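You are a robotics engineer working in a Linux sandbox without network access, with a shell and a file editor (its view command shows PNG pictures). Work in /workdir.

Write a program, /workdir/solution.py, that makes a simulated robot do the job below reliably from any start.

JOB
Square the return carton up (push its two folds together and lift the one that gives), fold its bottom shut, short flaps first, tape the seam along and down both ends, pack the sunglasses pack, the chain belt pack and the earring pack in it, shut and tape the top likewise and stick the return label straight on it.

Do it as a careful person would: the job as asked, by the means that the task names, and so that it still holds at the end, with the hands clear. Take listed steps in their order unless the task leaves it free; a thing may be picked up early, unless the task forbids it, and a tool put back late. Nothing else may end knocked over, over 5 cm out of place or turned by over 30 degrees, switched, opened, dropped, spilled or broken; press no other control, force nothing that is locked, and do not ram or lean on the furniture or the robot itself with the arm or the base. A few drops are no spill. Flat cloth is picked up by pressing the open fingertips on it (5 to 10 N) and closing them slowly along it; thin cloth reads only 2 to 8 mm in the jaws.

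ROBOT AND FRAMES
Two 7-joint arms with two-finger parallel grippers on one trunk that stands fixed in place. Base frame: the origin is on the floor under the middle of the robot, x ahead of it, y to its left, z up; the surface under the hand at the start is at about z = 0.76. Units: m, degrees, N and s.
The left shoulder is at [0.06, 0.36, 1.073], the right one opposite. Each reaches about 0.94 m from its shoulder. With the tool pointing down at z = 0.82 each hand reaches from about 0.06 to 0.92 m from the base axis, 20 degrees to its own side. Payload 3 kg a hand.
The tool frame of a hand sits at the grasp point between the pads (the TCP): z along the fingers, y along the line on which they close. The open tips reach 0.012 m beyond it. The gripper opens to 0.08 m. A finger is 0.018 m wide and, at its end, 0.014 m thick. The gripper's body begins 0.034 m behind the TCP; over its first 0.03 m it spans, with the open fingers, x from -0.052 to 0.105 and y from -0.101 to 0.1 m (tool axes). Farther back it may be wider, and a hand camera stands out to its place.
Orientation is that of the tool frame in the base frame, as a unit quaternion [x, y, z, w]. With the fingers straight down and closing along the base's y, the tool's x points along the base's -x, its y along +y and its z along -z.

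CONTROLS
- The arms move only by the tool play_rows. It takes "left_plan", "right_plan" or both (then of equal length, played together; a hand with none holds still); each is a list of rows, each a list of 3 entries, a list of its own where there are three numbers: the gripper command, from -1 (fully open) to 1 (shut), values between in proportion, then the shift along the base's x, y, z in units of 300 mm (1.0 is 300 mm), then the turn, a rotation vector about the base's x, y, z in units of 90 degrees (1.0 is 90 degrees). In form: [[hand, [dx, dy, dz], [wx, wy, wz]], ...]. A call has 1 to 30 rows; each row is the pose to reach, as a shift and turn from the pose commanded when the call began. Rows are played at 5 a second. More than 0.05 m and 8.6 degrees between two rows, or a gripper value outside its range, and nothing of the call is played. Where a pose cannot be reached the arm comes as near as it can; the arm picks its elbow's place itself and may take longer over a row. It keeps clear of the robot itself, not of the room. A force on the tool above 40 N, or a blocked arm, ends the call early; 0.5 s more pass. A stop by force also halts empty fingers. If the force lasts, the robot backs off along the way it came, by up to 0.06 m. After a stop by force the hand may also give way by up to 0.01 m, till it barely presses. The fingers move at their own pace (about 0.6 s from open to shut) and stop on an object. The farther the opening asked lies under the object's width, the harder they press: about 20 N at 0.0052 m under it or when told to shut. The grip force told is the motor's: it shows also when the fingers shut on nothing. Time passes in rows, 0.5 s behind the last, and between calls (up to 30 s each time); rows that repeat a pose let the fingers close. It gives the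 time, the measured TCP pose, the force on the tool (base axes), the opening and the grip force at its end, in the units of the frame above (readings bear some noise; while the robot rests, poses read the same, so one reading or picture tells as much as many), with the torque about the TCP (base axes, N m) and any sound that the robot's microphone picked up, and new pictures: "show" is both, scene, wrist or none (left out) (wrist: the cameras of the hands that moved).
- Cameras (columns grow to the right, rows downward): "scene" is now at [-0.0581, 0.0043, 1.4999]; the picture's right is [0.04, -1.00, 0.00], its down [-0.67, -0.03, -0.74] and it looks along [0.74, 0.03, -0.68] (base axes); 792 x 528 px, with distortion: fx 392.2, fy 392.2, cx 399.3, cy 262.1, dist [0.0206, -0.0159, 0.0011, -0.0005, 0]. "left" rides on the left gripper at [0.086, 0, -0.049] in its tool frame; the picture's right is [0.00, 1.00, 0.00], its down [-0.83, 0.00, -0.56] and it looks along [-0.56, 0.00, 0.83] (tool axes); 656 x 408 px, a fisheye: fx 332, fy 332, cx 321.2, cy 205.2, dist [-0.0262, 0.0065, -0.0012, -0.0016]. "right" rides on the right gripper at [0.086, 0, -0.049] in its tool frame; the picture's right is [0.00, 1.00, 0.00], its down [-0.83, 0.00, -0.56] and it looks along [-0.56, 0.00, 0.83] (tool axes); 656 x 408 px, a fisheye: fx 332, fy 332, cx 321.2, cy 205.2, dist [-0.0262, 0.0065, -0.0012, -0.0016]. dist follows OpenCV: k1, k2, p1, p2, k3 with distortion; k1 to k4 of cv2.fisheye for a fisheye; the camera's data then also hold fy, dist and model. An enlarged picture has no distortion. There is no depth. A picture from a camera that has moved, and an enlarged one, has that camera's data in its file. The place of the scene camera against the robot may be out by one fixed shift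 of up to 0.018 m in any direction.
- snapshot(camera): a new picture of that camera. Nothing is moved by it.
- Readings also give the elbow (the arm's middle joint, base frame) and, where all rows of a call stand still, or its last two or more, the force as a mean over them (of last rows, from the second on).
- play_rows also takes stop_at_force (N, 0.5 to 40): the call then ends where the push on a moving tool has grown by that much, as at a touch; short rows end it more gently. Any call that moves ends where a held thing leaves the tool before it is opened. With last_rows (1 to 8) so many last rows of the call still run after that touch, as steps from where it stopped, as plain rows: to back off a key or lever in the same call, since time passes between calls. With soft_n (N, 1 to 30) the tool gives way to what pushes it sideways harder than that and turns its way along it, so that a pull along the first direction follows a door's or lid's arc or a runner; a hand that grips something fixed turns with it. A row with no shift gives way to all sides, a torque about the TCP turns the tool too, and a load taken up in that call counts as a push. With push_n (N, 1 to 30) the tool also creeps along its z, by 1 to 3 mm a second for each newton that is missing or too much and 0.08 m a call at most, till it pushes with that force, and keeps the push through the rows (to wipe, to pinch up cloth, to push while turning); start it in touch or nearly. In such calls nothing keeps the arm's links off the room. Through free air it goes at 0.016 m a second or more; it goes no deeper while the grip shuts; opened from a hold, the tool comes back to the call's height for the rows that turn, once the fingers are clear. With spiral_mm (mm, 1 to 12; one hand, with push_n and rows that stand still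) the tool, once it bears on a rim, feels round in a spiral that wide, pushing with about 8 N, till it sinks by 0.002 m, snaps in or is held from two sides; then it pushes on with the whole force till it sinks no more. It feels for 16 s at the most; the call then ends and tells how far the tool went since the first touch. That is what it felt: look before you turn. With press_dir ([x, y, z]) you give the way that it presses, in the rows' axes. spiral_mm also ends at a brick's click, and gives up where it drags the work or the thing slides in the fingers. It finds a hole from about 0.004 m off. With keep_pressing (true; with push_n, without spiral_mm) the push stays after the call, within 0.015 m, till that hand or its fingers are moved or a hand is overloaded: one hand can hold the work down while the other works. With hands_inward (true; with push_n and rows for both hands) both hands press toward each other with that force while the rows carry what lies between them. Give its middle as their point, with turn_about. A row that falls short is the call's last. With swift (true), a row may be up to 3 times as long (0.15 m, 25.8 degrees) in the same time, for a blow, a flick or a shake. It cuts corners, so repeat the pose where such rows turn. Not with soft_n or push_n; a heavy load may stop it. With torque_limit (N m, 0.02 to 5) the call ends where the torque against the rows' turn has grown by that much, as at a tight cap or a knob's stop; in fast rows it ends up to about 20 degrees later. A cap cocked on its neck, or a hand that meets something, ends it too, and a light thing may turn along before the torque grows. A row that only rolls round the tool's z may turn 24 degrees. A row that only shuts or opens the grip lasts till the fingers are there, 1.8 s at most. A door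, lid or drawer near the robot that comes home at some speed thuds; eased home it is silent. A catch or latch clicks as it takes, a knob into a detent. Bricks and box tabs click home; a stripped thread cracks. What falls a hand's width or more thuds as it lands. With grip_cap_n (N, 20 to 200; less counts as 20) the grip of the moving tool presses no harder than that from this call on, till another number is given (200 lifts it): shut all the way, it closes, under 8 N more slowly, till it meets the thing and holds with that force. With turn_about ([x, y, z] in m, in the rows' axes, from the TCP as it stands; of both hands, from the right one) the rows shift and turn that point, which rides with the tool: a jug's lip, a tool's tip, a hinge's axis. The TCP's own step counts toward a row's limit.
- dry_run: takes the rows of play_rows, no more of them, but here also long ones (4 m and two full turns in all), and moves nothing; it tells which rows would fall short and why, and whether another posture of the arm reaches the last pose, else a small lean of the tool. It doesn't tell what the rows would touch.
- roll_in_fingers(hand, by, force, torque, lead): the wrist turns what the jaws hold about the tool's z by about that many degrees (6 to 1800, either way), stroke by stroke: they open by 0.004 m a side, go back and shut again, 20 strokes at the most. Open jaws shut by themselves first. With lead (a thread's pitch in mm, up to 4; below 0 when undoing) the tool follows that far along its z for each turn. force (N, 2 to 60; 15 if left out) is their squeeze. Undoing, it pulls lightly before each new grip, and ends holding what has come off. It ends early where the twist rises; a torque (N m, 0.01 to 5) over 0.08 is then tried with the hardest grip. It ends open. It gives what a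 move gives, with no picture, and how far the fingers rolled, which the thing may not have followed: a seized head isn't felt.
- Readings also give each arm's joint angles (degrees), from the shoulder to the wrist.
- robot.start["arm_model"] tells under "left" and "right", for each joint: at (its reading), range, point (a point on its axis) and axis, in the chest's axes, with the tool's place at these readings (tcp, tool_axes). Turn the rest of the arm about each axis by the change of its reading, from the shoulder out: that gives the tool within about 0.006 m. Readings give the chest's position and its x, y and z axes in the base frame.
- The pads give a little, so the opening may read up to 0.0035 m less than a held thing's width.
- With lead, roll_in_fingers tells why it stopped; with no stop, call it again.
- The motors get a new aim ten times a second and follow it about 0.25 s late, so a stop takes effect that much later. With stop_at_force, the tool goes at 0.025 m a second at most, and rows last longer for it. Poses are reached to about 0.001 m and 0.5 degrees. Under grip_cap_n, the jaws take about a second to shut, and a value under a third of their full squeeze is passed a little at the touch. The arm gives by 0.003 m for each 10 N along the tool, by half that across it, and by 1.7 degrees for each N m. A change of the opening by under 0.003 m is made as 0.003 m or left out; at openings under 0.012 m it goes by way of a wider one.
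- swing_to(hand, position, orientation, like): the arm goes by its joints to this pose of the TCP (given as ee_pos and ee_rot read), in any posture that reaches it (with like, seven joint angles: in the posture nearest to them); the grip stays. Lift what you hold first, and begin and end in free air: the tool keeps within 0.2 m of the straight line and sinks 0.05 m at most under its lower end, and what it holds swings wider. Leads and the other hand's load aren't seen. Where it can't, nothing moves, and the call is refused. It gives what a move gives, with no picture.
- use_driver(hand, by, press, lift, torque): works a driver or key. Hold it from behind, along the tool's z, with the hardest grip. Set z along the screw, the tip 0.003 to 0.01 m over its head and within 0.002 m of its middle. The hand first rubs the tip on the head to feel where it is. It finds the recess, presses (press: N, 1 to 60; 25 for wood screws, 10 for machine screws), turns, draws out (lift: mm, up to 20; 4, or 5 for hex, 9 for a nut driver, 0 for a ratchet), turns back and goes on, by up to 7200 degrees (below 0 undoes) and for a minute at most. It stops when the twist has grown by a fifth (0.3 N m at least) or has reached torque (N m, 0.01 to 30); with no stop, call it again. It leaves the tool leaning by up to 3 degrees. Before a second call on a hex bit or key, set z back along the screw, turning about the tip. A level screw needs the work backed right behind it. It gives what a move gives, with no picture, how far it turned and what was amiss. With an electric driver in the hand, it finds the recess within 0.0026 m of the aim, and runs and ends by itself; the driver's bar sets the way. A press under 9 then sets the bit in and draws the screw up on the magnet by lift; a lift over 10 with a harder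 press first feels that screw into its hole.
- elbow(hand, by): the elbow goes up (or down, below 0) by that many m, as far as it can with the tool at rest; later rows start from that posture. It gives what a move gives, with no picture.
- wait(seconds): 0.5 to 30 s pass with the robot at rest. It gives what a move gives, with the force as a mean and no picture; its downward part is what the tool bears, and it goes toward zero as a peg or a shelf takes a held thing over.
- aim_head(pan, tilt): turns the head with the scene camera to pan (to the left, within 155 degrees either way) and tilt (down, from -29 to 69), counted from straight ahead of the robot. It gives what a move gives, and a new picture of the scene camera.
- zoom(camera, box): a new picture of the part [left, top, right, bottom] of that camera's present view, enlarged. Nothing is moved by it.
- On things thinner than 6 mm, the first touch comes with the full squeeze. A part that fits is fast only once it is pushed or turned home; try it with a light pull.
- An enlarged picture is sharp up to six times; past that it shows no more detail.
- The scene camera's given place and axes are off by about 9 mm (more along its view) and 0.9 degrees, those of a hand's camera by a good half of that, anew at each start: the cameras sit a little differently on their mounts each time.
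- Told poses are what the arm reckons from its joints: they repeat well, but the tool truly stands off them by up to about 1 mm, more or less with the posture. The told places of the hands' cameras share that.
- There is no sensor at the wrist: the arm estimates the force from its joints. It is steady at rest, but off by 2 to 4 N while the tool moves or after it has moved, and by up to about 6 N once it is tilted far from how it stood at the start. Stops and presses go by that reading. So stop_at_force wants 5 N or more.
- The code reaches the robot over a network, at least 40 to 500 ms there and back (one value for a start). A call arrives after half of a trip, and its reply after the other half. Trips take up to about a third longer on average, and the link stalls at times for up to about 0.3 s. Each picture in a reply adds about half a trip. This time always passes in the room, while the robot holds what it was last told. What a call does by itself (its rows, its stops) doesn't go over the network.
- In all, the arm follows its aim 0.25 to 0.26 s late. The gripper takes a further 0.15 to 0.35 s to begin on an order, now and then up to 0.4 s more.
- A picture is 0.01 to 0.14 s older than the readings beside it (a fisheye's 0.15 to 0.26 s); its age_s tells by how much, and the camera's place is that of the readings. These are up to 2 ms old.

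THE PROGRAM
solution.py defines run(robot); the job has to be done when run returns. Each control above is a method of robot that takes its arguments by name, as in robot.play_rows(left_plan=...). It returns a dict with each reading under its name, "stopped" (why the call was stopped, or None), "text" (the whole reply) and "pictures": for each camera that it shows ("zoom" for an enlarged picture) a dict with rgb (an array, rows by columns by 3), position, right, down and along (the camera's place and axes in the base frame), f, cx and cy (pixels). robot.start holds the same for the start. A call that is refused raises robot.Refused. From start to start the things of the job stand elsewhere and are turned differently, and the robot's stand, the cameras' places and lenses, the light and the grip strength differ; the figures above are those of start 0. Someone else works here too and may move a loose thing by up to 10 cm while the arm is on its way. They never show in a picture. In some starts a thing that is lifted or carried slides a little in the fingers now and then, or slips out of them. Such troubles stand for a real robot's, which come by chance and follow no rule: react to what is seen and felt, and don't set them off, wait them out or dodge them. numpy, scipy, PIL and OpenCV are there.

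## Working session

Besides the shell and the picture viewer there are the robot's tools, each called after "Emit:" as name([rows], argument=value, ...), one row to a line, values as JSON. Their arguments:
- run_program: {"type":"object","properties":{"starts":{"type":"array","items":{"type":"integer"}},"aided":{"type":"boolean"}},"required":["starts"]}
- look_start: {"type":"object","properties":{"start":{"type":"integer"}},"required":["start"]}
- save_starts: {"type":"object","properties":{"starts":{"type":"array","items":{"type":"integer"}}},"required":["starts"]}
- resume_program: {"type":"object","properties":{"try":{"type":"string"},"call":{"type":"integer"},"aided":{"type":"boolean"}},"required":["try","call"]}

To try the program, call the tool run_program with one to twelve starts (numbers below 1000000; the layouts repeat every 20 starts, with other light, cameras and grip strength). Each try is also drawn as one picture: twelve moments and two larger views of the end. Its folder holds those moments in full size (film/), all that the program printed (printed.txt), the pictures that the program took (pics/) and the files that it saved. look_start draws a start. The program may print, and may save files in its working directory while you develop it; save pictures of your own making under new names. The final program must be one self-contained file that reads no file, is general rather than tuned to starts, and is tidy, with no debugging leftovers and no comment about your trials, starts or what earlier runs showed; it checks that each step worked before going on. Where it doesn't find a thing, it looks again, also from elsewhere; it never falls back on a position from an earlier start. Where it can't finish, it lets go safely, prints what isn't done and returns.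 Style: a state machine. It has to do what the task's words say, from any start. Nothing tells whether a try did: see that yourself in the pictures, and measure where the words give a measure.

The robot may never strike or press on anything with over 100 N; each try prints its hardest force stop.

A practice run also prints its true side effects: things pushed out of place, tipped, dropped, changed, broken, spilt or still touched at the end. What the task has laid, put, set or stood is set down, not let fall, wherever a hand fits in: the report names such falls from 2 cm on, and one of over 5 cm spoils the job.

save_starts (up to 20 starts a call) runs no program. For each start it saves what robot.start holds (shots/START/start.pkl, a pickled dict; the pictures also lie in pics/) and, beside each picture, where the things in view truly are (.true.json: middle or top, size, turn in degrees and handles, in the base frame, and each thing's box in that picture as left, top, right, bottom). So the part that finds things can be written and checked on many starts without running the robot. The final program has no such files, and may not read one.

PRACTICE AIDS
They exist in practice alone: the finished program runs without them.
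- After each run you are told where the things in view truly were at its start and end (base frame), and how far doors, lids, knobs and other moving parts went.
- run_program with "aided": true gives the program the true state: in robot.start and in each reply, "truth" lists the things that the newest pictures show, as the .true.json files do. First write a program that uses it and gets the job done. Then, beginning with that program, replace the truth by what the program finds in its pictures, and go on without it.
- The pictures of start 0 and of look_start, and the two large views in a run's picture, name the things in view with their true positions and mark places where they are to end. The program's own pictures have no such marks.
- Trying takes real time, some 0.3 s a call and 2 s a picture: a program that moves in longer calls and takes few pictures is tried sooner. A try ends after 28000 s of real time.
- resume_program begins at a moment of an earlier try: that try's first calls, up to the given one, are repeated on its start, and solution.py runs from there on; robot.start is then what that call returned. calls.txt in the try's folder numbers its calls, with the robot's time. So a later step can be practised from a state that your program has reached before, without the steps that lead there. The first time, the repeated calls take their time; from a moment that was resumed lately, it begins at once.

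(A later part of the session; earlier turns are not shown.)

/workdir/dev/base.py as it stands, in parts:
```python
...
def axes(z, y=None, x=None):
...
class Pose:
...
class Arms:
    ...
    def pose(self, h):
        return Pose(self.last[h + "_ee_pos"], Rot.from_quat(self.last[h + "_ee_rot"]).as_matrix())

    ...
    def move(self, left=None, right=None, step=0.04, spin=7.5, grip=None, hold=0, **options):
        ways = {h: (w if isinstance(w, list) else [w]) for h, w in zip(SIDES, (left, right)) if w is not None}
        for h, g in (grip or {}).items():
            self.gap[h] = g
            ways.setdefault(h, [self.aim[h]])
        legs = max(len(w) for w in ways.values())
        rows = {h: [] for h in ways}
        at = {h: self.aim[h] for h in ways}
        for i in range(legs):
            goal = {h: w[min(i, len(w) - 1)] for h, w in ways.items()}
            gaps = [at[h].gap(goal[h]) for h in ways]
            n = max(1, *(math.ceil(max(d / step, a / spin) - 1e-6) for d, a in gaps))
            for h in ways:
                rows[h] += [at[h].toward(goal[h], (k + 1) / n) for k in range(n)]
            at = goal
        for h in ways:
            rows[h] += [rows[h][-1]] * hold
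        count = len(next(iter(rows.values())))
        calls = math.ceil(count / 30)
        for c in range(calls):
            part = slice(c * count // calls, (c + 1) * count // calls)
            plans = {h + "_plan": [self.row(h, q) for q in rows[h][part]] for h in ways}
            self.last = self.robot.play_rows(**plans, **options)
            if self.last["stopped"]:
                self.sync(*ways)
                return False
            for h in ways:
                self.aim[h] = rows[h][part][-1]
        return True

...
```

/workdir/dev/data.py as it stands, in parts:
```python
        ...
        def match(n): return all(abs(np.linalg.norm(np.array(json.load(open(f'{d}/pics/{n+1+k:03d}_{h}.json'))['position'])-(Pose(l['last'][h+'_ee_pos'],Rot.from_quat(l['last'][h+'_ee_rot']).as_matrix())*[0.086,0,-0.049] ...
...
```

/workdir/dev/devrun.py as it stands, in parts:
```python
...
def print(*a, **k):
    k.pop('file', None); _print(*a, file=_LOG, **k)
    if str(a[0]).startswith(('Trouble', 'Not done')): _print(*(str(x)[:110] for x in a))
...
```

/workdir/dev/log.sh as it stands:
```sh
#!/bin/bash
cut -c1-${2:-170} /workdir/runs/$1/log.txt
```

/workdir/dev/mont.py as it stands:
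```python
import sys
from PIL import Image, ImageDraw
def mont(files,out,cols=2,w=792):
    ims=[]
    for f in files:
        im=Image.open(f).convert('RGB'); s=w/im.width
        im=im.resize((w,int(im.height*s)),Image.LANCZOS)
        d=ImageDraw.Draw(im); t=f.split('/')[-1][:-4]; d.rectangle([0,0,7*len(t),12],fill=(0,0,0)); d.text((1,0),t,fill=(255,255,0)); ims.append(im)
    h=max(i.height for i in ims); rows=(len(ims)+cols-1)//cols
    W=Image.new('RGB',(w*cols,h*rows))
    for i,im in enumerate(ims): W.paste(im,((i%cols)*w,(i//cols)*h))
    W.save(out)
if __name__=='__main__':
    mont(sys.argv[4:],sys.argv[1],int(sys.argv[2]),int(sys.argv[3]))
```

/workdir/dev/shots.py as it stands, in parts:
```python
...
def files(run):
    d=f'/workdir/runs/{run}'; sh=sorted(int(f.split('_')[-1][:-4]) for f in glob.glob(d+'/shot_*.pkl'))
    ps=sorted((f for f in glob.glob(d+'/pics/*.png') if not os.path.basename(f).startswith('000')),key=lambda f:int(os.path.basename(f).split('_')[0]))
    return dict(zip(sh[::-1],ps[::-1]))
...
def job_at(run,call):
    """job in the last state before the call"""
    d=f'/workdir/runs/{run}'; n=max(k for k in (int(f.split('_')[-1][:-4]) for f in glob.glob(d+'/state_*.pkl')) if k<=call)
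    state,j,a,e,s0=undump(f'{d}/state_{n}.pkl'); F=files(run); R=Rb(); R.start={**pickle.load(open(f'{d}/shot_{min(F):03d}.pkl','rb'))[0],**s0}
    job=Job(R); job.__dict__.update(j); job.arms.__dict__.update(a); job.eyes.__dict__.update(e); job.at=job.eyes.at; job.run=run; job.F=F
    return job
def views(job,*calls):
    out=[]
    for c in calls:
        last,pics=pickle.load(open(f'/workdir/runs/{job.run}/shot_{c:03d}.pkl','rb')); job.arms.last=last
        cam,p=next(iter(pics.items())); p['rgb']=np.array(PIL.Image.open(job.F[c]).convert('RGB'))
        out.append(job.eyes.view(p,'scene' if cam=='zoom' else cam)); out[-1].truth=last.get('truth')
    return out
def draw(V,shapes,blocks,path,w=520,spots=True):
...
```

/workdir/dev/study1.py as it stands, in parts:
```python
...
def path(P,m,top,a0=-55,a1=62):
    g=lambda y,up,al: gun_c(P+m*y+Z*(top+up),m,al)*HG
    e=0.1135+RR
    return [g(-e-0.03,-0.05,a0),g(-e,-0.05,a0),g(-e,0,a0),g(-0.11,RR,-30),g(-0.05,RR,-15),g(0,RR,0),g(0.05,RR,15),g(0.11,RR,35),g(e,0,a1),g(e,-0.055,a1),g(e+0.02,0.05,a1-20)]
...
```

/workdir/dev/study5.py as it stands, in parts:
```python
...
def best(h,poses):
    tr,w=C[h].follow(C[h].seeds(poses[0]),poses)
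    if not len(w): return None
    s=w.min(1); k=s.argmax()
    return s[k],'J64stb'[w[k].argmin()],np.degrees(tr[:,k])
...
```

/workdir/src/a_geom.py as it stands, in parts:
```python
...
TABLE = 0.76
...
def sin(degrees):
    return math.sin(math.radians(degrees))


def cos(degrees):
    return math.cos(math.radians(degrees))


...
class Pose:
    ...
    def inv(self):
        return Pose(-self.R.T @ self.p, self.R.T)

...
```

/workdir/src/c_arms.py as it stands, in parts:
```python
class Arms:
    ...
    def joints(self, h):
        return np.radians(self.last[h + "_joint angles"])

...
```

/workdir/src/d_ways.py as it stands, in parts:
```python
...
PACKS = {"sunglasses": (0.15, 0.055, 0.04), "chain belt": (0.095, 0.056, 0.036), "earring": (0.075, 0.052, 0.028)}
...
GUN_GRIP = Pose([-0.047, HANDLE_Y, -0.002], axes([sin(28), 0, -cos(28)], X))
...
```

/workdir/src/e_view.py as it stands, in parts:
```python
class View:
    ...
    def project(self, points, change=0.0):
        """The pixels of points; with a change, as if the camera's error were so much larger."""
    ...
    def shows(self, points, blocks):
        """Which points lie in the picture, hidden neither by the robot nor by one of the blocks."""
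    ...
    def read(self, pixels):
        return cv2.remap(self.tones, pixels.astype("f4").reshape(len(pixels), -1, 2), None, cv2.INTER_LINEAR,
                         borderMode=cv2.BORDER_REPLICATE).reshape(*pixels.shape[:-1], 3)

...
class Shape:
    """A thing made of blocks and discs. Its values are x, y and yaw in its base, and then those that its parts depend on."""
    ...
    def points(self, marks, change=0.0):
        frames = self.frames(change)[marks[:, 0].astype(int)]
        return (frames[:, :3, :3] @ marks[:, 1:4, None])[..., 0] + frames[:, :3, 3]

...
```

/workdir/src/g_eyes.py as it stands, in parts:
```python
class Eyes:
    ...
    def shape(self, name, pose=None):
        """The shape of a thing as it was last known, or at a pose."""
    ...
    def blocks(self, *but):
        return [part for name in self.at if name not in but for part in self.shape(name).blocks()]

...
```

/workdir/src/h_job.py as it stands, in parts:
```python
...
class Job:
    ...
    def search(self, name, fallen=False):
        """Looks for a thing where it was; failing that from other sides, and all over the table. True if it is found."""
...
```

```bash
cd /workdir; cat > dev/strips.py <<'EOF'
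import sys,re,glob,numpy as np
for d in sorted(sum((glob.glob('/workdir/runs/'+a+'*') for a in sys.argv[1:]),[])):
    L=open(d+'/log.txt').read().split('\n'); J={int(l.split()[0]):l for l in open(d+'/joints.txt')}
    out=[]
    for i,l in enumerate(L):
        m=re.match(r' *(\d+) in_hand 1 (\S+) \[(.*)\]',l)
        if not m: continue
        c=int(m[1]); v=np.array(m[3].split(),float); t=next((re.search(r'taped \[(.*?)\]',k)[1].replace(' ','') for k in L[i:i+30] if ' taped ' in k),'?')
        if c+5 not in J: continue
        R=[J[c+k].split('| r')[1] for k in range(1,6)]; F=[np.array(eval(re.search(r'F(\[.*?\])',r)[1])) for r in R]
        n=np.array([-np.cos(np.radians(111)),-np.sin(np.radians(111)),0]); g=re.search(r'o(\S+)/(\d+)',R[1])
        out.append(f"{c}:{t} h{v[0]*1000:.0f},{v[1]*1000:.0f},{v[2]:.1f} F{(F[1]-F[0])@n:.1f},{(F[2]-F[0])@n:.1f} r{''.join(str(r.count('rip')) for r in R)}")
    print(d[-7:],'grip',g[2],' | '.join(out[:5]))
EOF
python3 dev/strips.py 062 063
```

```text
start21 grip 37 129:1111100 h1,-3,1.9 F11.0,8.7 r00214 | 208:1111111 h0,-1,2.0 F8.6,4.9 r00214 | 500:1111100 h-0,-2,2.0 F10.4,6.2 r01214 | 581:1111111 h-0,-1,1.4 F8.8,6.4 r01214
start28 grip 28 129:1111100 h-1,-4,1.9 F8.0,5.7 r00214 | 207:1111111 h-1,-2,0.8 F4.8,3.8 r00213 | 444:1111100 h-1,-6,2.9 F3.5,1.9 r00113 | 525:0011111 h-1,-3,0.4 F1.1,0.6 r00013 | 571:0011111 h-1,-3,0.3 F2.7,2.9 r00013
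start40 grip 30 127:1111100 h-1,-2,3.3 F8.4,5.8 r00214 | 203:1111111 h-1,-3,1.8 F6.8,4.2 r00214 | 461:1111100 h0,-3,2.7 F9.2,6.0 r01214 | 537:1111111 h0,-2,2.3 F6.1,2.8 r01214
start41 grip 44 126:1111100 h1,-4,1.5 F10.1,8.4 r00214 | 207:1111111 h-1,-3,2.6 F9.2,7.1 r00214
start42 grip 39 284:1111100 h2,-2,2.6 F9.1,7.4 r00214 | 433:1111111 h1,-3,2.0 F9.1,8.0 r00214 | 774:1111100 h0,-3,2.1 F12.1,9.5 r01214 | 854:1111111 h2,-2,2.9 F11.0,8.3 r01214
start43 grip 39 
start44 grip 20 116:1111100 h1,-2,2.2 F6.7,3.7 r00124 | 193:1111111 h1,-2,1.7 F6.3,3.0 r00124 | 414:1111100 h0,-3,1.6 F7.1,5.4 r01314 | 492:1111111 h-1,-2,1.7 F7.2,3.5 r01214
start45 grip 29 152:1111100 h1,-1,2.4 F11.4,7.1 r00214 | 230:? h1,-2,2.2 F-1.3,-9.0 r00000
start46 grip 27 132:1111100 h1,-3,2.1 F8.2,4.7 r00214 | 209:1111111 h-1,-2,2.1 F9.9,6.9 r00214 | 428:1111100 h1,-2,2.4 F9.4,6.0 r01314 | 509:1111111 h-0,-1,2.2 F10.8,7.9 r01314
start47 grip 20 128:0000000 h0,-2,1.8 F8.4,4.2 r00210 | 172:0011100 h-1,-1,2.1 F7.3,2.1 r00214 | 216:0011100 h-1,-2,1.8 F6.0,3.1 r00210 | 260:0011100 h1,-2,1.8 F4.6,2.2 r00210 | 319:0011100 h0,-3,1.4 F7.7,4.2 r00114
start49 grip 27 143:1111100 h1,-2,2.4 F8.9,7.3 r00214 | 222:1111111 h1,-2,2.4 F10.5,7.0 r00214
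start52 grip 43 127:1111100 h1,-0,1.6 F9.6,7.0 r00214
start55 grip 38 113:1111100 h3,-1,1.6 F9.3,8.3 r00214 | 191:1111111 h1,-2,1.1 F11.5,7.2 r00214 | 453:1111100 h2,-2,1.3 F10.5,6.1 r01214 | 576:1111111 h1,-1,1.9 F11.1,9.1 r01214
```

```bash
cd /workdir; dev/log.sh 063_start47 140 | sed 's/^ *//' | awk '/== align/{n++} n>=1' | head -26;  dev/log.sh 063_start52 140 | sed 's/^ *//' | grep -A14 "== turn_round" | tail -9; dev/log.sh 063_start52 | grep in_hand; grep "^1[23][0-9] " runs/063_start47/joints.txt | sed 's/q\[[^]]*\]//g; s/play_rows//' | cut -c1-170 | sed -n 4,13p
```

```text
== align call 88 t=179.3 rt=436
95 locate carton 0.56 [ 0.578 -0.174] 71 off [-0. -0.] 0 [ 2 88 88 42 41] err [-0.1  0. ] 0.1 Bb=41 Fb=41 LW=88 Lb=88 Rb=88
103 locate carton 0.57 [ 0.592 -0.171] 112 off [-0. -1.] 0 [ 1 88 88 39 38] err [-0.6  0.5] 0.5 Bb=39 Fb=39 LW=90 Lb=86 Rb=86
== hold_shut call 103 t=203.7 rt=471
109 locate carton 0.56 [ 0.593 -0.171] 112 off [0. 0.] -0 [ 1 88 88 39 39] err [-0.2  0.8] 0.4 Bb=39 Fb=39 LW=90 Lb=86 Rb=86
== run_gun call 111 t=218.5 rt=488
118 locate gun 0.57 [ 0.654 -0.496] 7 off [-0. -1.] -0 err [-0.6 -0.6] -0.0
126 locate carton 0.51 [ 0.592 -0.17 ] 113 off [-1.  0.] 0 [ 1 88 88 88 88] err [-0.1  1.1] 0.6 Bb=90 Fb=90 LW=90 Lb=90 Rb=90
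128 in_hand 1 0.36 [ 0.    -0.002  1.769]
== check_gun call 141 t=274.9 rt=608
144 locate gun 0.57 [ 0.658 -0.495] 7 off [ 4. -0.] 0 err [-0.6 -0.7] 0.1
== check_tape call 144 t=274.9 rt=611
150 locate carton 0.58 [ 0.583 -0.161] 109 off [-10.   9.] -3 [ 2 88 88 90 90] err [-0.4 -0.1] -0.0 Bb=90 Fb=90 Lb=90 Rb=90
150 taped [0 0 0 0 0 0 0] 0.58 [  0.583  -0.161 108.955]
== hold_shut call 150 t=286.7 rt=626
155 locate carton 0.60 [ 0.583 -0.161] 109 off [0. 0.] -0 [ 2 88 88 88 88] err [-0.1 -0. ] -0.2 Bb=90 Fb=90 LW=89 Lb=90 Rb=90
== run_gun call 157 t=300.9 rt=641
162 locate gun 0.57 [ 0.659 -0.494] 7 off [0. 0.] -0 err [-0.4 -0.5] 0.1
170 locate carton 0.51 [ 0.584 -0.161] 109 off [ 1. -0.] 0 [ 2 88 88 88 88] err [ 0.3 -0.1] -0.1 Bb=90 Fb=90 LW=89 Lb=90 Rb=90
172 in_hand 1 0.48 [-1.000e-03 -1.000e-03  2.134e+00]
== check_gun call 185 t=357.2 rt=757
188 locate gun 0.58 [ 0.656 -0.495] 7 off [ 1. -0.] 0 err [-1.  -0.6] 0.2
== check_tape call 188 t=357.2 rt=761
194 locate carton 0.53 [ 0.583 -0.16 ] 109 off [0. 1.] 0 [ 2 88 88 90 90] err [ 0. -0.] -0.1 Bb=90 Fb=90 Lb=90 Rb=90
194 taped [0 0 1 1 1 0 0] 0.53 [  0.583  -0.16  108.937]
== hold_shut call 194 t=368.9 rt=774
187 locate carton 0.56 [ 0.632 -0.091] 110 off [1. 0.] -0 [ 1 88 88 88 88] err [-1.6  0. ] 0.7 Bb=90 Fb=90 LW=90 Lb=90 Rb=90
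== run_gun call 189 t=349.8 rt=703
194 locate gun 0.45 [ 0.698 -0.468] 7 off [ 0. -0.] -0 err [-0.4 -0.1] -1.1
202 locate carton 0.47 [ 0.631 -0.092] 110 off [-1. -0.] 1 [ 1 88 88 88 88] err [-2.3  0.8] 1.2 Bb=90 Fb=90 Lb=90 Rb=90
204 in_hand 0 0.22 [0.002 0.    1.858]
== check_gun call 210 t=385.7 rt=778
213 locate gun 0.49 [ 0.697 -0.469] 7 off [ 1. -0.] -0 err [-0.6 -0.5] -0.2
== check_tape call 213 t=385.7 rt=781
219 locate carton 0.51 [ 0.632 -0.091] 110 off [0. 0.] 0 [ 1 88 88 90 90] err [-1.5  1.4] 0.7 Bb=90 Fb=90 LW=90 Lb=90 Rb=90
    127 in_hand 1 0.26 [ 1.000e-03 -0.000e+00  1.565e+00]
    204 in_hand 0 0.22 [0.002 0.    1.858]
    241 in_hand 0 0.23 [ 0.002 -0.002  1.685]
    278 in_hand 0 0.23 [0.002 0.    1.07 ]
    315 in_hand 0 0.22 [ 0.002 -0.     1.596]
    352 in_hand 0 0.23 [ 1.000e-03 -0.000e+00  1.233e+00]
    389 in_hand 0 0.21 [0.002 0.    1.701]
    426 in_hand 0 0.24 [0.001 0.    0.992]
    463 in_hand 0 0.23 [ 2.000e-03 -1.000e-03  1.642e+00]
    500 in_hand 0 0.23 [0.001 0.001 0.544]
123  240.6 | l [ 0.566 -0.106  0.958] F[0.7, -0.7, 11.0] o27.4/0  | r [ 0.729 -0.499  1.034] F[0.8, 1.3, -2.3] o22.0/20  
129  243.5 | l [ 0.566 -0.106  0.958] F[1.0, -2.0, 9.6] o27.4/0  | r [ 0.712 -0.458  0.966] F[1.7, 0.0, -3.6] o22.0/20  
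130  245.3 | l [ 0.566 -0.105  0.958] F[-0.8, 3.1, 10.4] o27.4/0  | r [ 0.705 -0.443  0.967] F[6.3, -7.2, -3.8] o22.4/20  
131  248.1 | l [ 0.566 -0.105  0.958] F[-0.6, 3.2, 10.5] o27.4/0  | r [ 0.705 -0.442  1.018] F[4.4, -3.5, -5.0] o22.7/20  rip, rip
132  252.7 | l [ 0.566 -0.104  0.958] F[1.0, 2.6, 9.2] o27.6/0  | r [ 0.669 -0.358  1.123] F[8.3, -9.1, 7.5] o22.5/20  rip
133  257.5 | l [ 0.566 -0.103  0.958] F[-2.2, 6.8, 10.8] o27.9/0  | r [ 0.624 -0.25   1.118] F[5.9, -11.9, -4.1] o40.2/20  
134  260.3 | l [ 0.566 -0.105  0.958] F[-1.0, 4.2, 9.9] o27.8/0  | r [ 0.668 -0.351  1.182] F[1.3, 1.8, -4.4] o22.2/20  snap
135 swing_to 265.1 | l [ 0.566 -0.105  0.958] F[0.2, 2.8, 9.3] o27.8/0  | r [ 0.571 -0.507  1.007] F[1.9, -0.1, -4.7] o22.0/20  
136 swing_to 266.9 | l [ 0.566 -0.105  0.958] F[-1.0, 3.2, 9.9] o27.8/0  | r [ 0.609 -0.517  0.907] F[3.1, -0.9, -4.7] o22.0/20  
137  268.7 | l [ 0.566 -0.105  0.958] F[-0.2, 3.2, 9.3] o27.8/0  | r [ 0.61  -0.518  0.811] F[2.1, 0.5, -4.3] o22.0/20  
```

```bash
cd /workdir; cat > /tmp/t5.py <<'EOF'
import sys; sys.path.insert(0,'/workdir/dev')
from shots import *
import re
F=files('063_start47'); L=open('/workdir/runs/063_start47/log.txt').read()
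cs=[int(c) for c in re.findall(r'(\d+) taped',L)][:2]
G=files('063_start52'); L=open('/workdir/runs/063_start52/log.txt').read(); hs=[int(c) for c in re.findall(r'(\d+) in_hand',L)][:2]
fs=[F[cs[0]-2],F[cs[0]-1],F[cs[1]-2],F[cs[1]-1]]
os.system('python3 /workdir/dev/mont.py /tmp/a.png 4 390 '+' '.join(fs))
job=job_at('063_start52',hs[1]); E=job.eyes; W=views(job,hs[1]-1,hs[1]); jaws=Pose(0*Z,axes(Y,X))
m,g=best([Shape(gun_parts,[0,0,0],[.006,.006,4],job.arms.pose('right')*jaws,jaws.inv()*GUN_GRIP.inv())],W,E.blocks('gun')); print(m,g.values)
draw(W,[g],E.blocks('gun'),'/tmp/b.png',780)
PIL.Image.fromarray(np.concatenate([np.array(PIL.Image.open(f).convert('RGB'))[:,:1560] for f in ('/tmp/a.png','/tmp/b.png')])).save('/tmp/m.png')
EOF
OMP_NUM_THREADS=1 python3 /tmp/t5.py
```

```text
0.22567943812916438 [1.81493578e-03 6.21237367e-07 1.85768650e+00]
```

View /tmp/m.png

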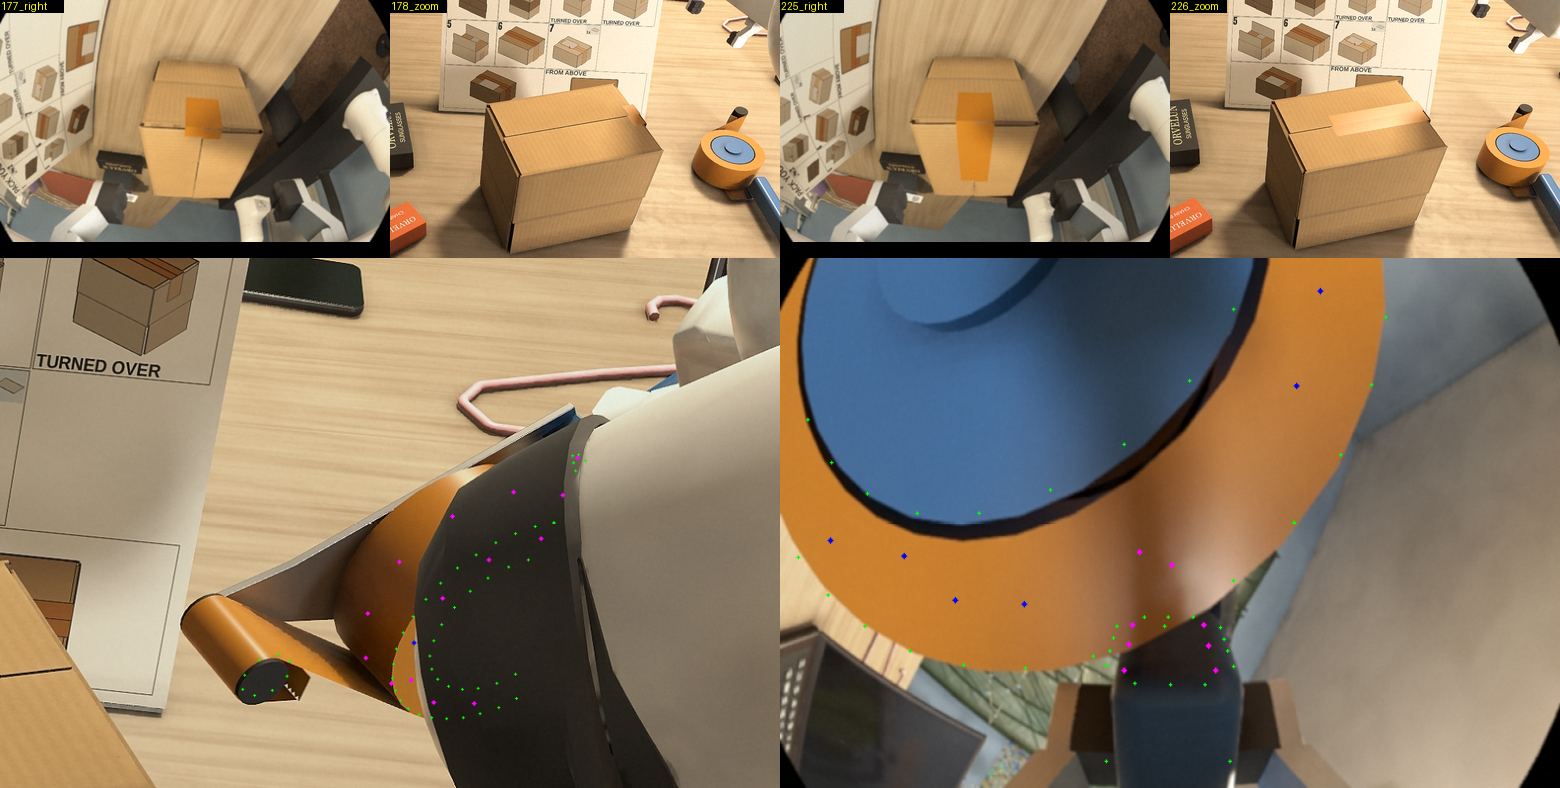

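```bash
cd /workdir; cat > dev/lifts.py <<'EOF'
import sys,re,glob,numpy as np
for d in sorted(sum((glob.glob('/workdir/runs/'+a+'*') for a in sys.argv[1:]),[])):
    L=open(d+'/log.txt').read().split('\n'); J={int(l.split()[0]):l for l in open(d+'/joints.txt')}; out=[]
    for i,l in enumerate(L):
        if not l.startswith('== run_gun'): continue
        g=[k for k in L[i+1:i+4] if 'locate gun' in k]
        if not g: continue
        c=int(g[-1].split()[0]); e=re.search(r'err \[(.*?)\] (\S+)',g[-1]); lost=[k for k in L[i+1:i+6] if 'held thing left' in k and '! stopped' in k]
        if c+4 not in J: continue
        R=[J[c+k].split('| r')[1] for k in (3,4)]; o=re.search(r'o(\S+)/(\d+)',R[0])
        out.append((f"LOST{re.search(r'row (.)',lost[0])[1]}z{float(R[1].split(']')[0].split()[-1])-.787:.3f} " if lost and int(lost[0].split()[2])==c+4 else '')+f"{' '.join(e[1].split()) if e else ''} o{o[1]} t{float(J[c+3].split()[2]):.0f}")
    print(d[-7:],' | '.join(out))
EOF
python3 dev/lifts.py 063_start42 063_start55 058_start0 058_start25 059; dev/log.sh 063_start42 120 | grep -A9 "held thing left" | grep "anywhere gun 0.[4-9]"
```

```text
_start0 -0.1 -1.7 o22.1 t267 | LOST5z0.087 -0.2 -1.6 o22.1 t358
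start25 LOST5z0.081 -1.2 -0.1 o22.0 t269
start25 LOST6z0.108 -1.7 -0. o22.0 t268
start42 -0.7 -0.7 o21.8 t237 | -0.8 -0.7 o22.1 t510 | LOST5z0.096 -0.8 -0.5 o22.1 t665 | -0.9 -0.5 o21.8 t813 | LOST5z0.083 -0.6 -0.2 o22.1 t1338 | -1.1 -0.7 o21.8 t1446 | -0.6 -0.4 o22.1 t1605
start55 -1.9 0.1 o22.1 t212 | -1.6 -0.7 o22.1 t341 | -1.9 -0.7 o21.8 t757 | LOST5z0.089 -1.5 -0.3 o22.1 t886 | -1.5 -0.2 o22.1 t976
    126 anywhere gun 0.53 [ 0.921 -0.529  0.789] 133  cpu 13
    376 anywhere gun 0.61 [ 0.725 -0.566  0.789] 34  cpu 19
    742 anywhere gun 0.56 [ 0.709 -0.515  0.789] 9  cpu 12
    883 anywhere gun 0.61 [ 0.748 -0.511  0.789] 41  cpu 13
```

```bash
cd /workdir; for r in 43 45; do c=$(dev/log.sh 063_start$r | grep -m1 "! stopped" | awk '{print $3}'); dev/log.sh 063_start$r 150 | grep -B3 -A1 -m1 "! stopped"; awk -v c=$c '$1>=c-2 && $1<=c+1' runs/063_start$r/joints.txt | sed 's/play_rows//' | cut -c1-260; done; python3 -c "
s=open('/workdir/solution.py').read().split('\n'); print(s[1585])"
```

```text
    68 locate carton 0.60 [ 0.483 -0.168] 70 off [-1.  1.] -1 [ 3 57 57  0  0] err [-0.9 -0.2] 0.2 LW=87 Lb=56 Rb=57
== fold_long call 68 t=141.4 rt=344
    76 locate carton 0.59 [ 0.483 -0.168] 70 off [ 0. -0.] -0 [ 2 56 57  0  0] err [-0.5 -0.4] -0.0 LW=87 Lb=56 Rb=57
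   ! stopped 88 play_rows stopped in row 5 (right hand): the force on the tool passed its limit at 52 N (the readings are from after the stop); the co
   at fold_long:1586>both:1423>move:300
86  177.6 | l [ 0.494 -0.074  0.976] F[-0.7, 1.1, 0.6] o3.4/39 q[-21.1, 44.7, 54.9, 113.1, 59.3, 62.4, -73.3] | r [ 0.528 -0.283  1.011] F[0.6, 1.3, 2.6] o3.4/39 q[73.0, -4.6, -85.8, 146.0, 87.5, 73.7, 35.6] 
87  180.2 | l [ 0.493 -0.075  0.977] F[-0.7, 0.7, 1.3] o3.4/39 q[-21.0, 44.7, 54.9, 113.1, 59.2, 62.4, -73.3] | r [ 0.472 -0.262  0.977] F[3.7, 1.2, 7.2] o3.4/39 q[63.8, -16.0, -75.8, 159.6, 98.7, 64.1, -39.1] 
88  181.6 | l [ 0.502 -0.076  0.965] F[-0.8, -0.8, 1.1] o3.7/39 q[-18.5, 47.0, 52.1, 110.0, 58.7, 64.4, -61.8] | r [ 0.47  -0.261  0.964] F[-2.4, -1.0, 15.9] o3.4/39 q[73.9, -9.7, -86.5, 159.7, 102.2, 71.5, -54.5] 
89 wait 182.7 | l [ 0.502 -0.076  0.965] F[-0.6, -0.6, 0.2] o3.7/39 q[-18.5, 47.0, 52.1, 110.0, 58.7, 64.4, -61.8] | r [ 0.47  -0.261  0.964] F[-1.8, -1.3, 15.1] o3.4/39 q[73.9, -9.7, -86.5, 159.7, 102.2, 71.5, -54.5] 
    65 locate carton 0.57 [ 0.528 -0.154] 70 off [0. 1.] -1 [ 3 56 57 -1 -1] err [0.4 0.9] 0.4 LW=87 Lb=56 Rb=57
== fold_long call 65 t=150.7 rt=385
    73 locate carton 0.57 [ 0.527 -0.153] 70 off [-0.  1.] -0 [ 2 56 57  0  0] err [0.  1.4] -0.0 LW=87 Lb=56 Rb=57
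   ! stopped 87 play_rows stopped in row 5 (right hand): the force on the tool passed its limit at 42 N (the readings are from after the stop); the co
   at fold_long:1586>both:1423>move:300
85  191.5 | l [ 0.538 -0.06   0.977] F[-3.3, -0.1, 2.8] o3.4/29 q[-15.6, 44.6, 46.3, 105.0, 59.2, 69.5, -71.7] | r [ 0.573 -0.267  1.011] F[2.6, 1.0, 0.2] o3.4/29 q[97.5, -19.7, -104.4, 138.9, 82.7, 59.1, 37.8] 
86  194.2 | l [ 0.538 -0.06   0.977] F[-2.6, -0.8, 2.3] o3.4/30 q[-15.5, 44.6, 46.3, 104.9, 59.1, 69.5, -71.7] | r [ 0.516 -0.246  0.977] F[4.8, 3.5, 4.6] o3.4/29 q[89.7, -15.3, -96.9, 152.2, 102.2, 62.9, -38.9] 
87  195.8 | l [ 0.546 -0.061  0.965] F[-3.5, -2.1, 3.9] o3.7/29 q[-13.3, 47.7, 43.9, 101.3, 58.5, 72.1, -58.4] | r [ 0.514 -0.244  0.965] F[2.1, 0.6, 3.1] o3.7/29 q[94.9, -19.0, -102.7, 152.5, 103.3, 61.9, -55.7] 
88 wait 196.9 | l [ 0.546 -0.061  0.965] F[-1.7, -0.3, 1.1] o3.7/29 q[-13.3, 47.6, 43.9, 101.4, 58.5, 72.1, -58.5] | r [ 0.514 -0.244  0.965] F[2.3, 1.4, 3.0] o3.7/29 q[94.9, -18.9, -102.6, 152.5, 103.3, 61.9, -55.7] 
        self.both(way, slice(13, 21), step=0.014, spin=6.5)
```

```bash
cd /workdir; dev/log.sh 063_start41 130 | sed 's/^ *//' | awk '/stopped 412/{n++} n>=1' | grep -v "locate \(label\|gun\|carton\)\|^Trouble" | head -24; for a in "41 285" "41 363" "42 $(dev/log.sh 063_start42 | grep '! stopped.*40 N' | awk '{print $3}')"; do set -- $a; awk -v c=$2 '$1>=c-2 && $1<=c && $2!="zoom"' runs/063_start$1/joints.txt | sed 's/play_rows//; s/| r .*//; s/q\[.*//'; done; dev/log.sh 063_start42 130 | grep -B2 -A1 "! stopped.*40 N"
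```

```text
! stopped 412 play_rows stopped in row 13 (right hand): the force on the tool changed by as much as was asked; the commanded po
418 inside -1 0.54 [ 0.592 -0.139 70.022]
== pack call 418 t=835.9 rt=1417
423 locate earring 0.20 NO [0.581 0.266] 73 off [-1. -1.] 0 err [-0.3  1. ] -0.1
at pack:1750>shove:1384>see:1180
== review call 423 t=845.9 rt=1428
440 locate earring 0.54 [0.582 0.267] 73 off [0. 0.] 0 err [0.8 1.7] 0.2
== pack call 440 t=860.8 rt=1467
445 locate earring 0.38 [0.581 0.266] 73 off [-1. -1.] 0 err [-0.  1.] 0.3
452 locate earring 0.42 [0.567 0.267] 29 off [1. 1.] 0 err [-0.3  1.3] 0.6
== pack call 452 t=892.8 rt=1495
459 locate earring 0.40 [0.567 0.266] 27 off [ 0. -1.] -2 err [0.1 0.4] -1.3
! stopped 464 swing_to stopped (right hand): the held thing left the tool; the commanded pose is now the measured one
at pack:1758>approach:1197>bring:347>go:366
== review call 464 t=921.4 rt=1525
at review:1310>search:1222>peer:1205>bring:344
== review call 477 t=931.6 rt=1554
491 locate earring 0.51 [0.587 0.217] -3 off [-3. 13.] -30 err [1.  1.7] -0.1
== pack call 491 t=944.5 rt=1577
496 locate earring 0.48 [0.586 0.216] -3 off [-1. -0.] -0 err [0.3 1.3] -0.3
514 inside None 0.49 [ 0.593 -0.139 69.955]
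at pack:1768>search:1222>peer:1205>bring:344
== review call 514 t=995.5 rt=1636
530 locate earring 0.11 NO [0.631 0.331] 2 off [ 45. 115.] 5 err [ 38.9 470.8] 21.8
283  626.1 | l [0.681 0.118 0.83 ] F[0.7, 0.2, 1.6] o24.0/0 
284  628.3 | l [0.681 0.117 0.814] F[-2.2, 2.1, 9.7] o24.5/2 
285  629.8 | l [0.685 0.114 0.815] F[0.5, 1.3, 2.3] o24.0/0 
362  751.3 | l [0.511 0.093 0.825] F[-0.8, -0.1, 0.5] o54.0/0 
363  753.4 | l [0.511 0.094 0.811] F[-0.2, 0.0, 3.5] o54.0/0 
509  974.7 | l [0.769 0.115 0.83 ] F[1.6, 0.9, -2.0] o66.2/0 
510  977.0 | l [0.77  0.115 0.815] F[0.4, 3.2, 2.6] o66.2/0 
== pack call 502 t=960.0 rt=1716
    508 locate sunglasses 0.57 [0.77  0.119] -8 off [ 1. -0.] -0 err [-0.2  0.1] 0.3
   ! stopped 510 play_rows stopped in row 6 (left hand): the force on the tool passed its limit at 40 N (the readings are from aft
   at pack:1750>shove:1387>move:300
```

```bash
cd /workdir; cat > /tmp/t6.py <<'EOF'
import sys,re; sys.path.insert(0,'/workdir/dev')
from shots import *
F=files('063_start41'); G=files('063_start49'); H=files('063_start44')
def before(F,c,k=3): return [F[n] for n in sorted(F) if n<=c][-k:]
fs=before(F,285)[:2]+before(F,363)[:2]+before(F,423)[:2]+[G[400],G[5]]
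os.system('python3 /workdir/dev/mont.py /tmp/m.png 4 390 '+' '.join(fs))
for r in sorted(glob.glob('/workdir/runs/06[23]*')):
    job=job_at(os.path.basename(r),40); E=job.eyes; V=views(job,*sorted(k for k in job.F if k<16)); o=[]
    for name in PACKS:
        s=E.shape(name); T=[]
        for v in V:
            pts=s.points(s.spots); g=v.shows(pts,[*E.blocks(name),*s.blocks()])&(pts[:,2]>TABLE+.025)
            if g.sum()>3: T.append(np.median(v.read(v.project(pts[g])[None])[0],0)-v.table)
        T=np.array(T); o.append(' '.join(f'{a:.2f}..{b:.2f}' for a,b in zip(T.min(0),T.max(0))))
    print(r[-2:],' | '.join(o))
EOF
OMP_NUM_THREADS=1 python3 /tmp/t6.py
```

```text
21 -0.99..-0.30 -0.15..-0.09 -0.38..-0.23 | -0.45..-0.13 0.93..1.13 0.89..1.33 | 0.15..0.32 0.23..0.34 -0.23..-0.16
28 -0.92..-0.36 -0.14..-0.09 -0.37..-0.18 | -0.43..-0.12 0.99..1.13 0.95..1.27 | 0.21..0.36 0.30..0.33 -0.20..-0.17
40 -0.91..-0.11 -0.13..-0.09 -0.28..-0.12 | -0.19..0.07 0.29..1.07 0.25..1.37 | 0.35..0.40 -0.22..0.29 -0.42..-0.11
41 -1.00..-0.26 -0.15..-0.00 -0.39..-0.17 | -0.44..-0.14 0.59..1.13 0.63..1.32 | 0.14..0.27 -0.27..0.31 -0.48..-0.16
42 -0.67..-0.24 -0.13..-0.12 -0.27..-0.23 | -0.45..-0.08 0.92..1.11 0.86..1.35 | 0.14..0.37 0.27..0.32 -0.19..-0.15
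43 -1.01..-0.54 -0.13..-0.08 -0.37..-0.14 | -0.53..-0.31 0.98..1.15 1.00..1.33 | 0.12..0.16 0.17..0.33 -0.24..-0.19
44 -0.80..-0.24 -0.13..-0.11 -0.32..-0.19 | -0.48..-0.06 0.92..1.10 0.90..1.36 | 0.06..0.45 0.21..0.32 -0.28..-0.17
45 -1.02..-0.46 -0.13..-0.09 -0.36..-0.18 | -0.47..-0.30 0.99..1.15 1.02..1.37 | 0.18..0.25 0.27..0.31 -0.17..-0.17
46 -0.93..-0.42 -0.15..-0.09 -0.40..-0.17 | -0.67..-0.26 0.97..1.14 0.99..1.37 | 0.11..0.20 0.28..0.34 -0.17..-0.16
47 -0.94..-0.32 -0.14..-0.09 -0.40..-0.19 | -0.42..-0.25 0.91..1.14 0.91..1.36 | 0.15..0.25 0.20..0.24 -0.27..-0.21
49 -1.02..-0.28 -0.11..-0.06 -0.36..-0.19 | -0.45..-0.11 0.69..1.13 0.64..1.35 | 0.16..0.30 -0.19..0.31 -0.49..-0.18
52 -0.93..-0.27 -0.14..-0.08 -0.30..-0.19 | -0.33..-0.05 0.68..1.13 0.66..1.36 | 0.22..0.35 0.00..0.18 -0.31..-0.22
55 -0.74..-0.23 -0.15..-0.10 -0.30..-0.20 | -0.39..0.01 0.84..1.10 0.81..1.29 | 0.15..0.39 0.24..0.33 -0.20..-0.14
```

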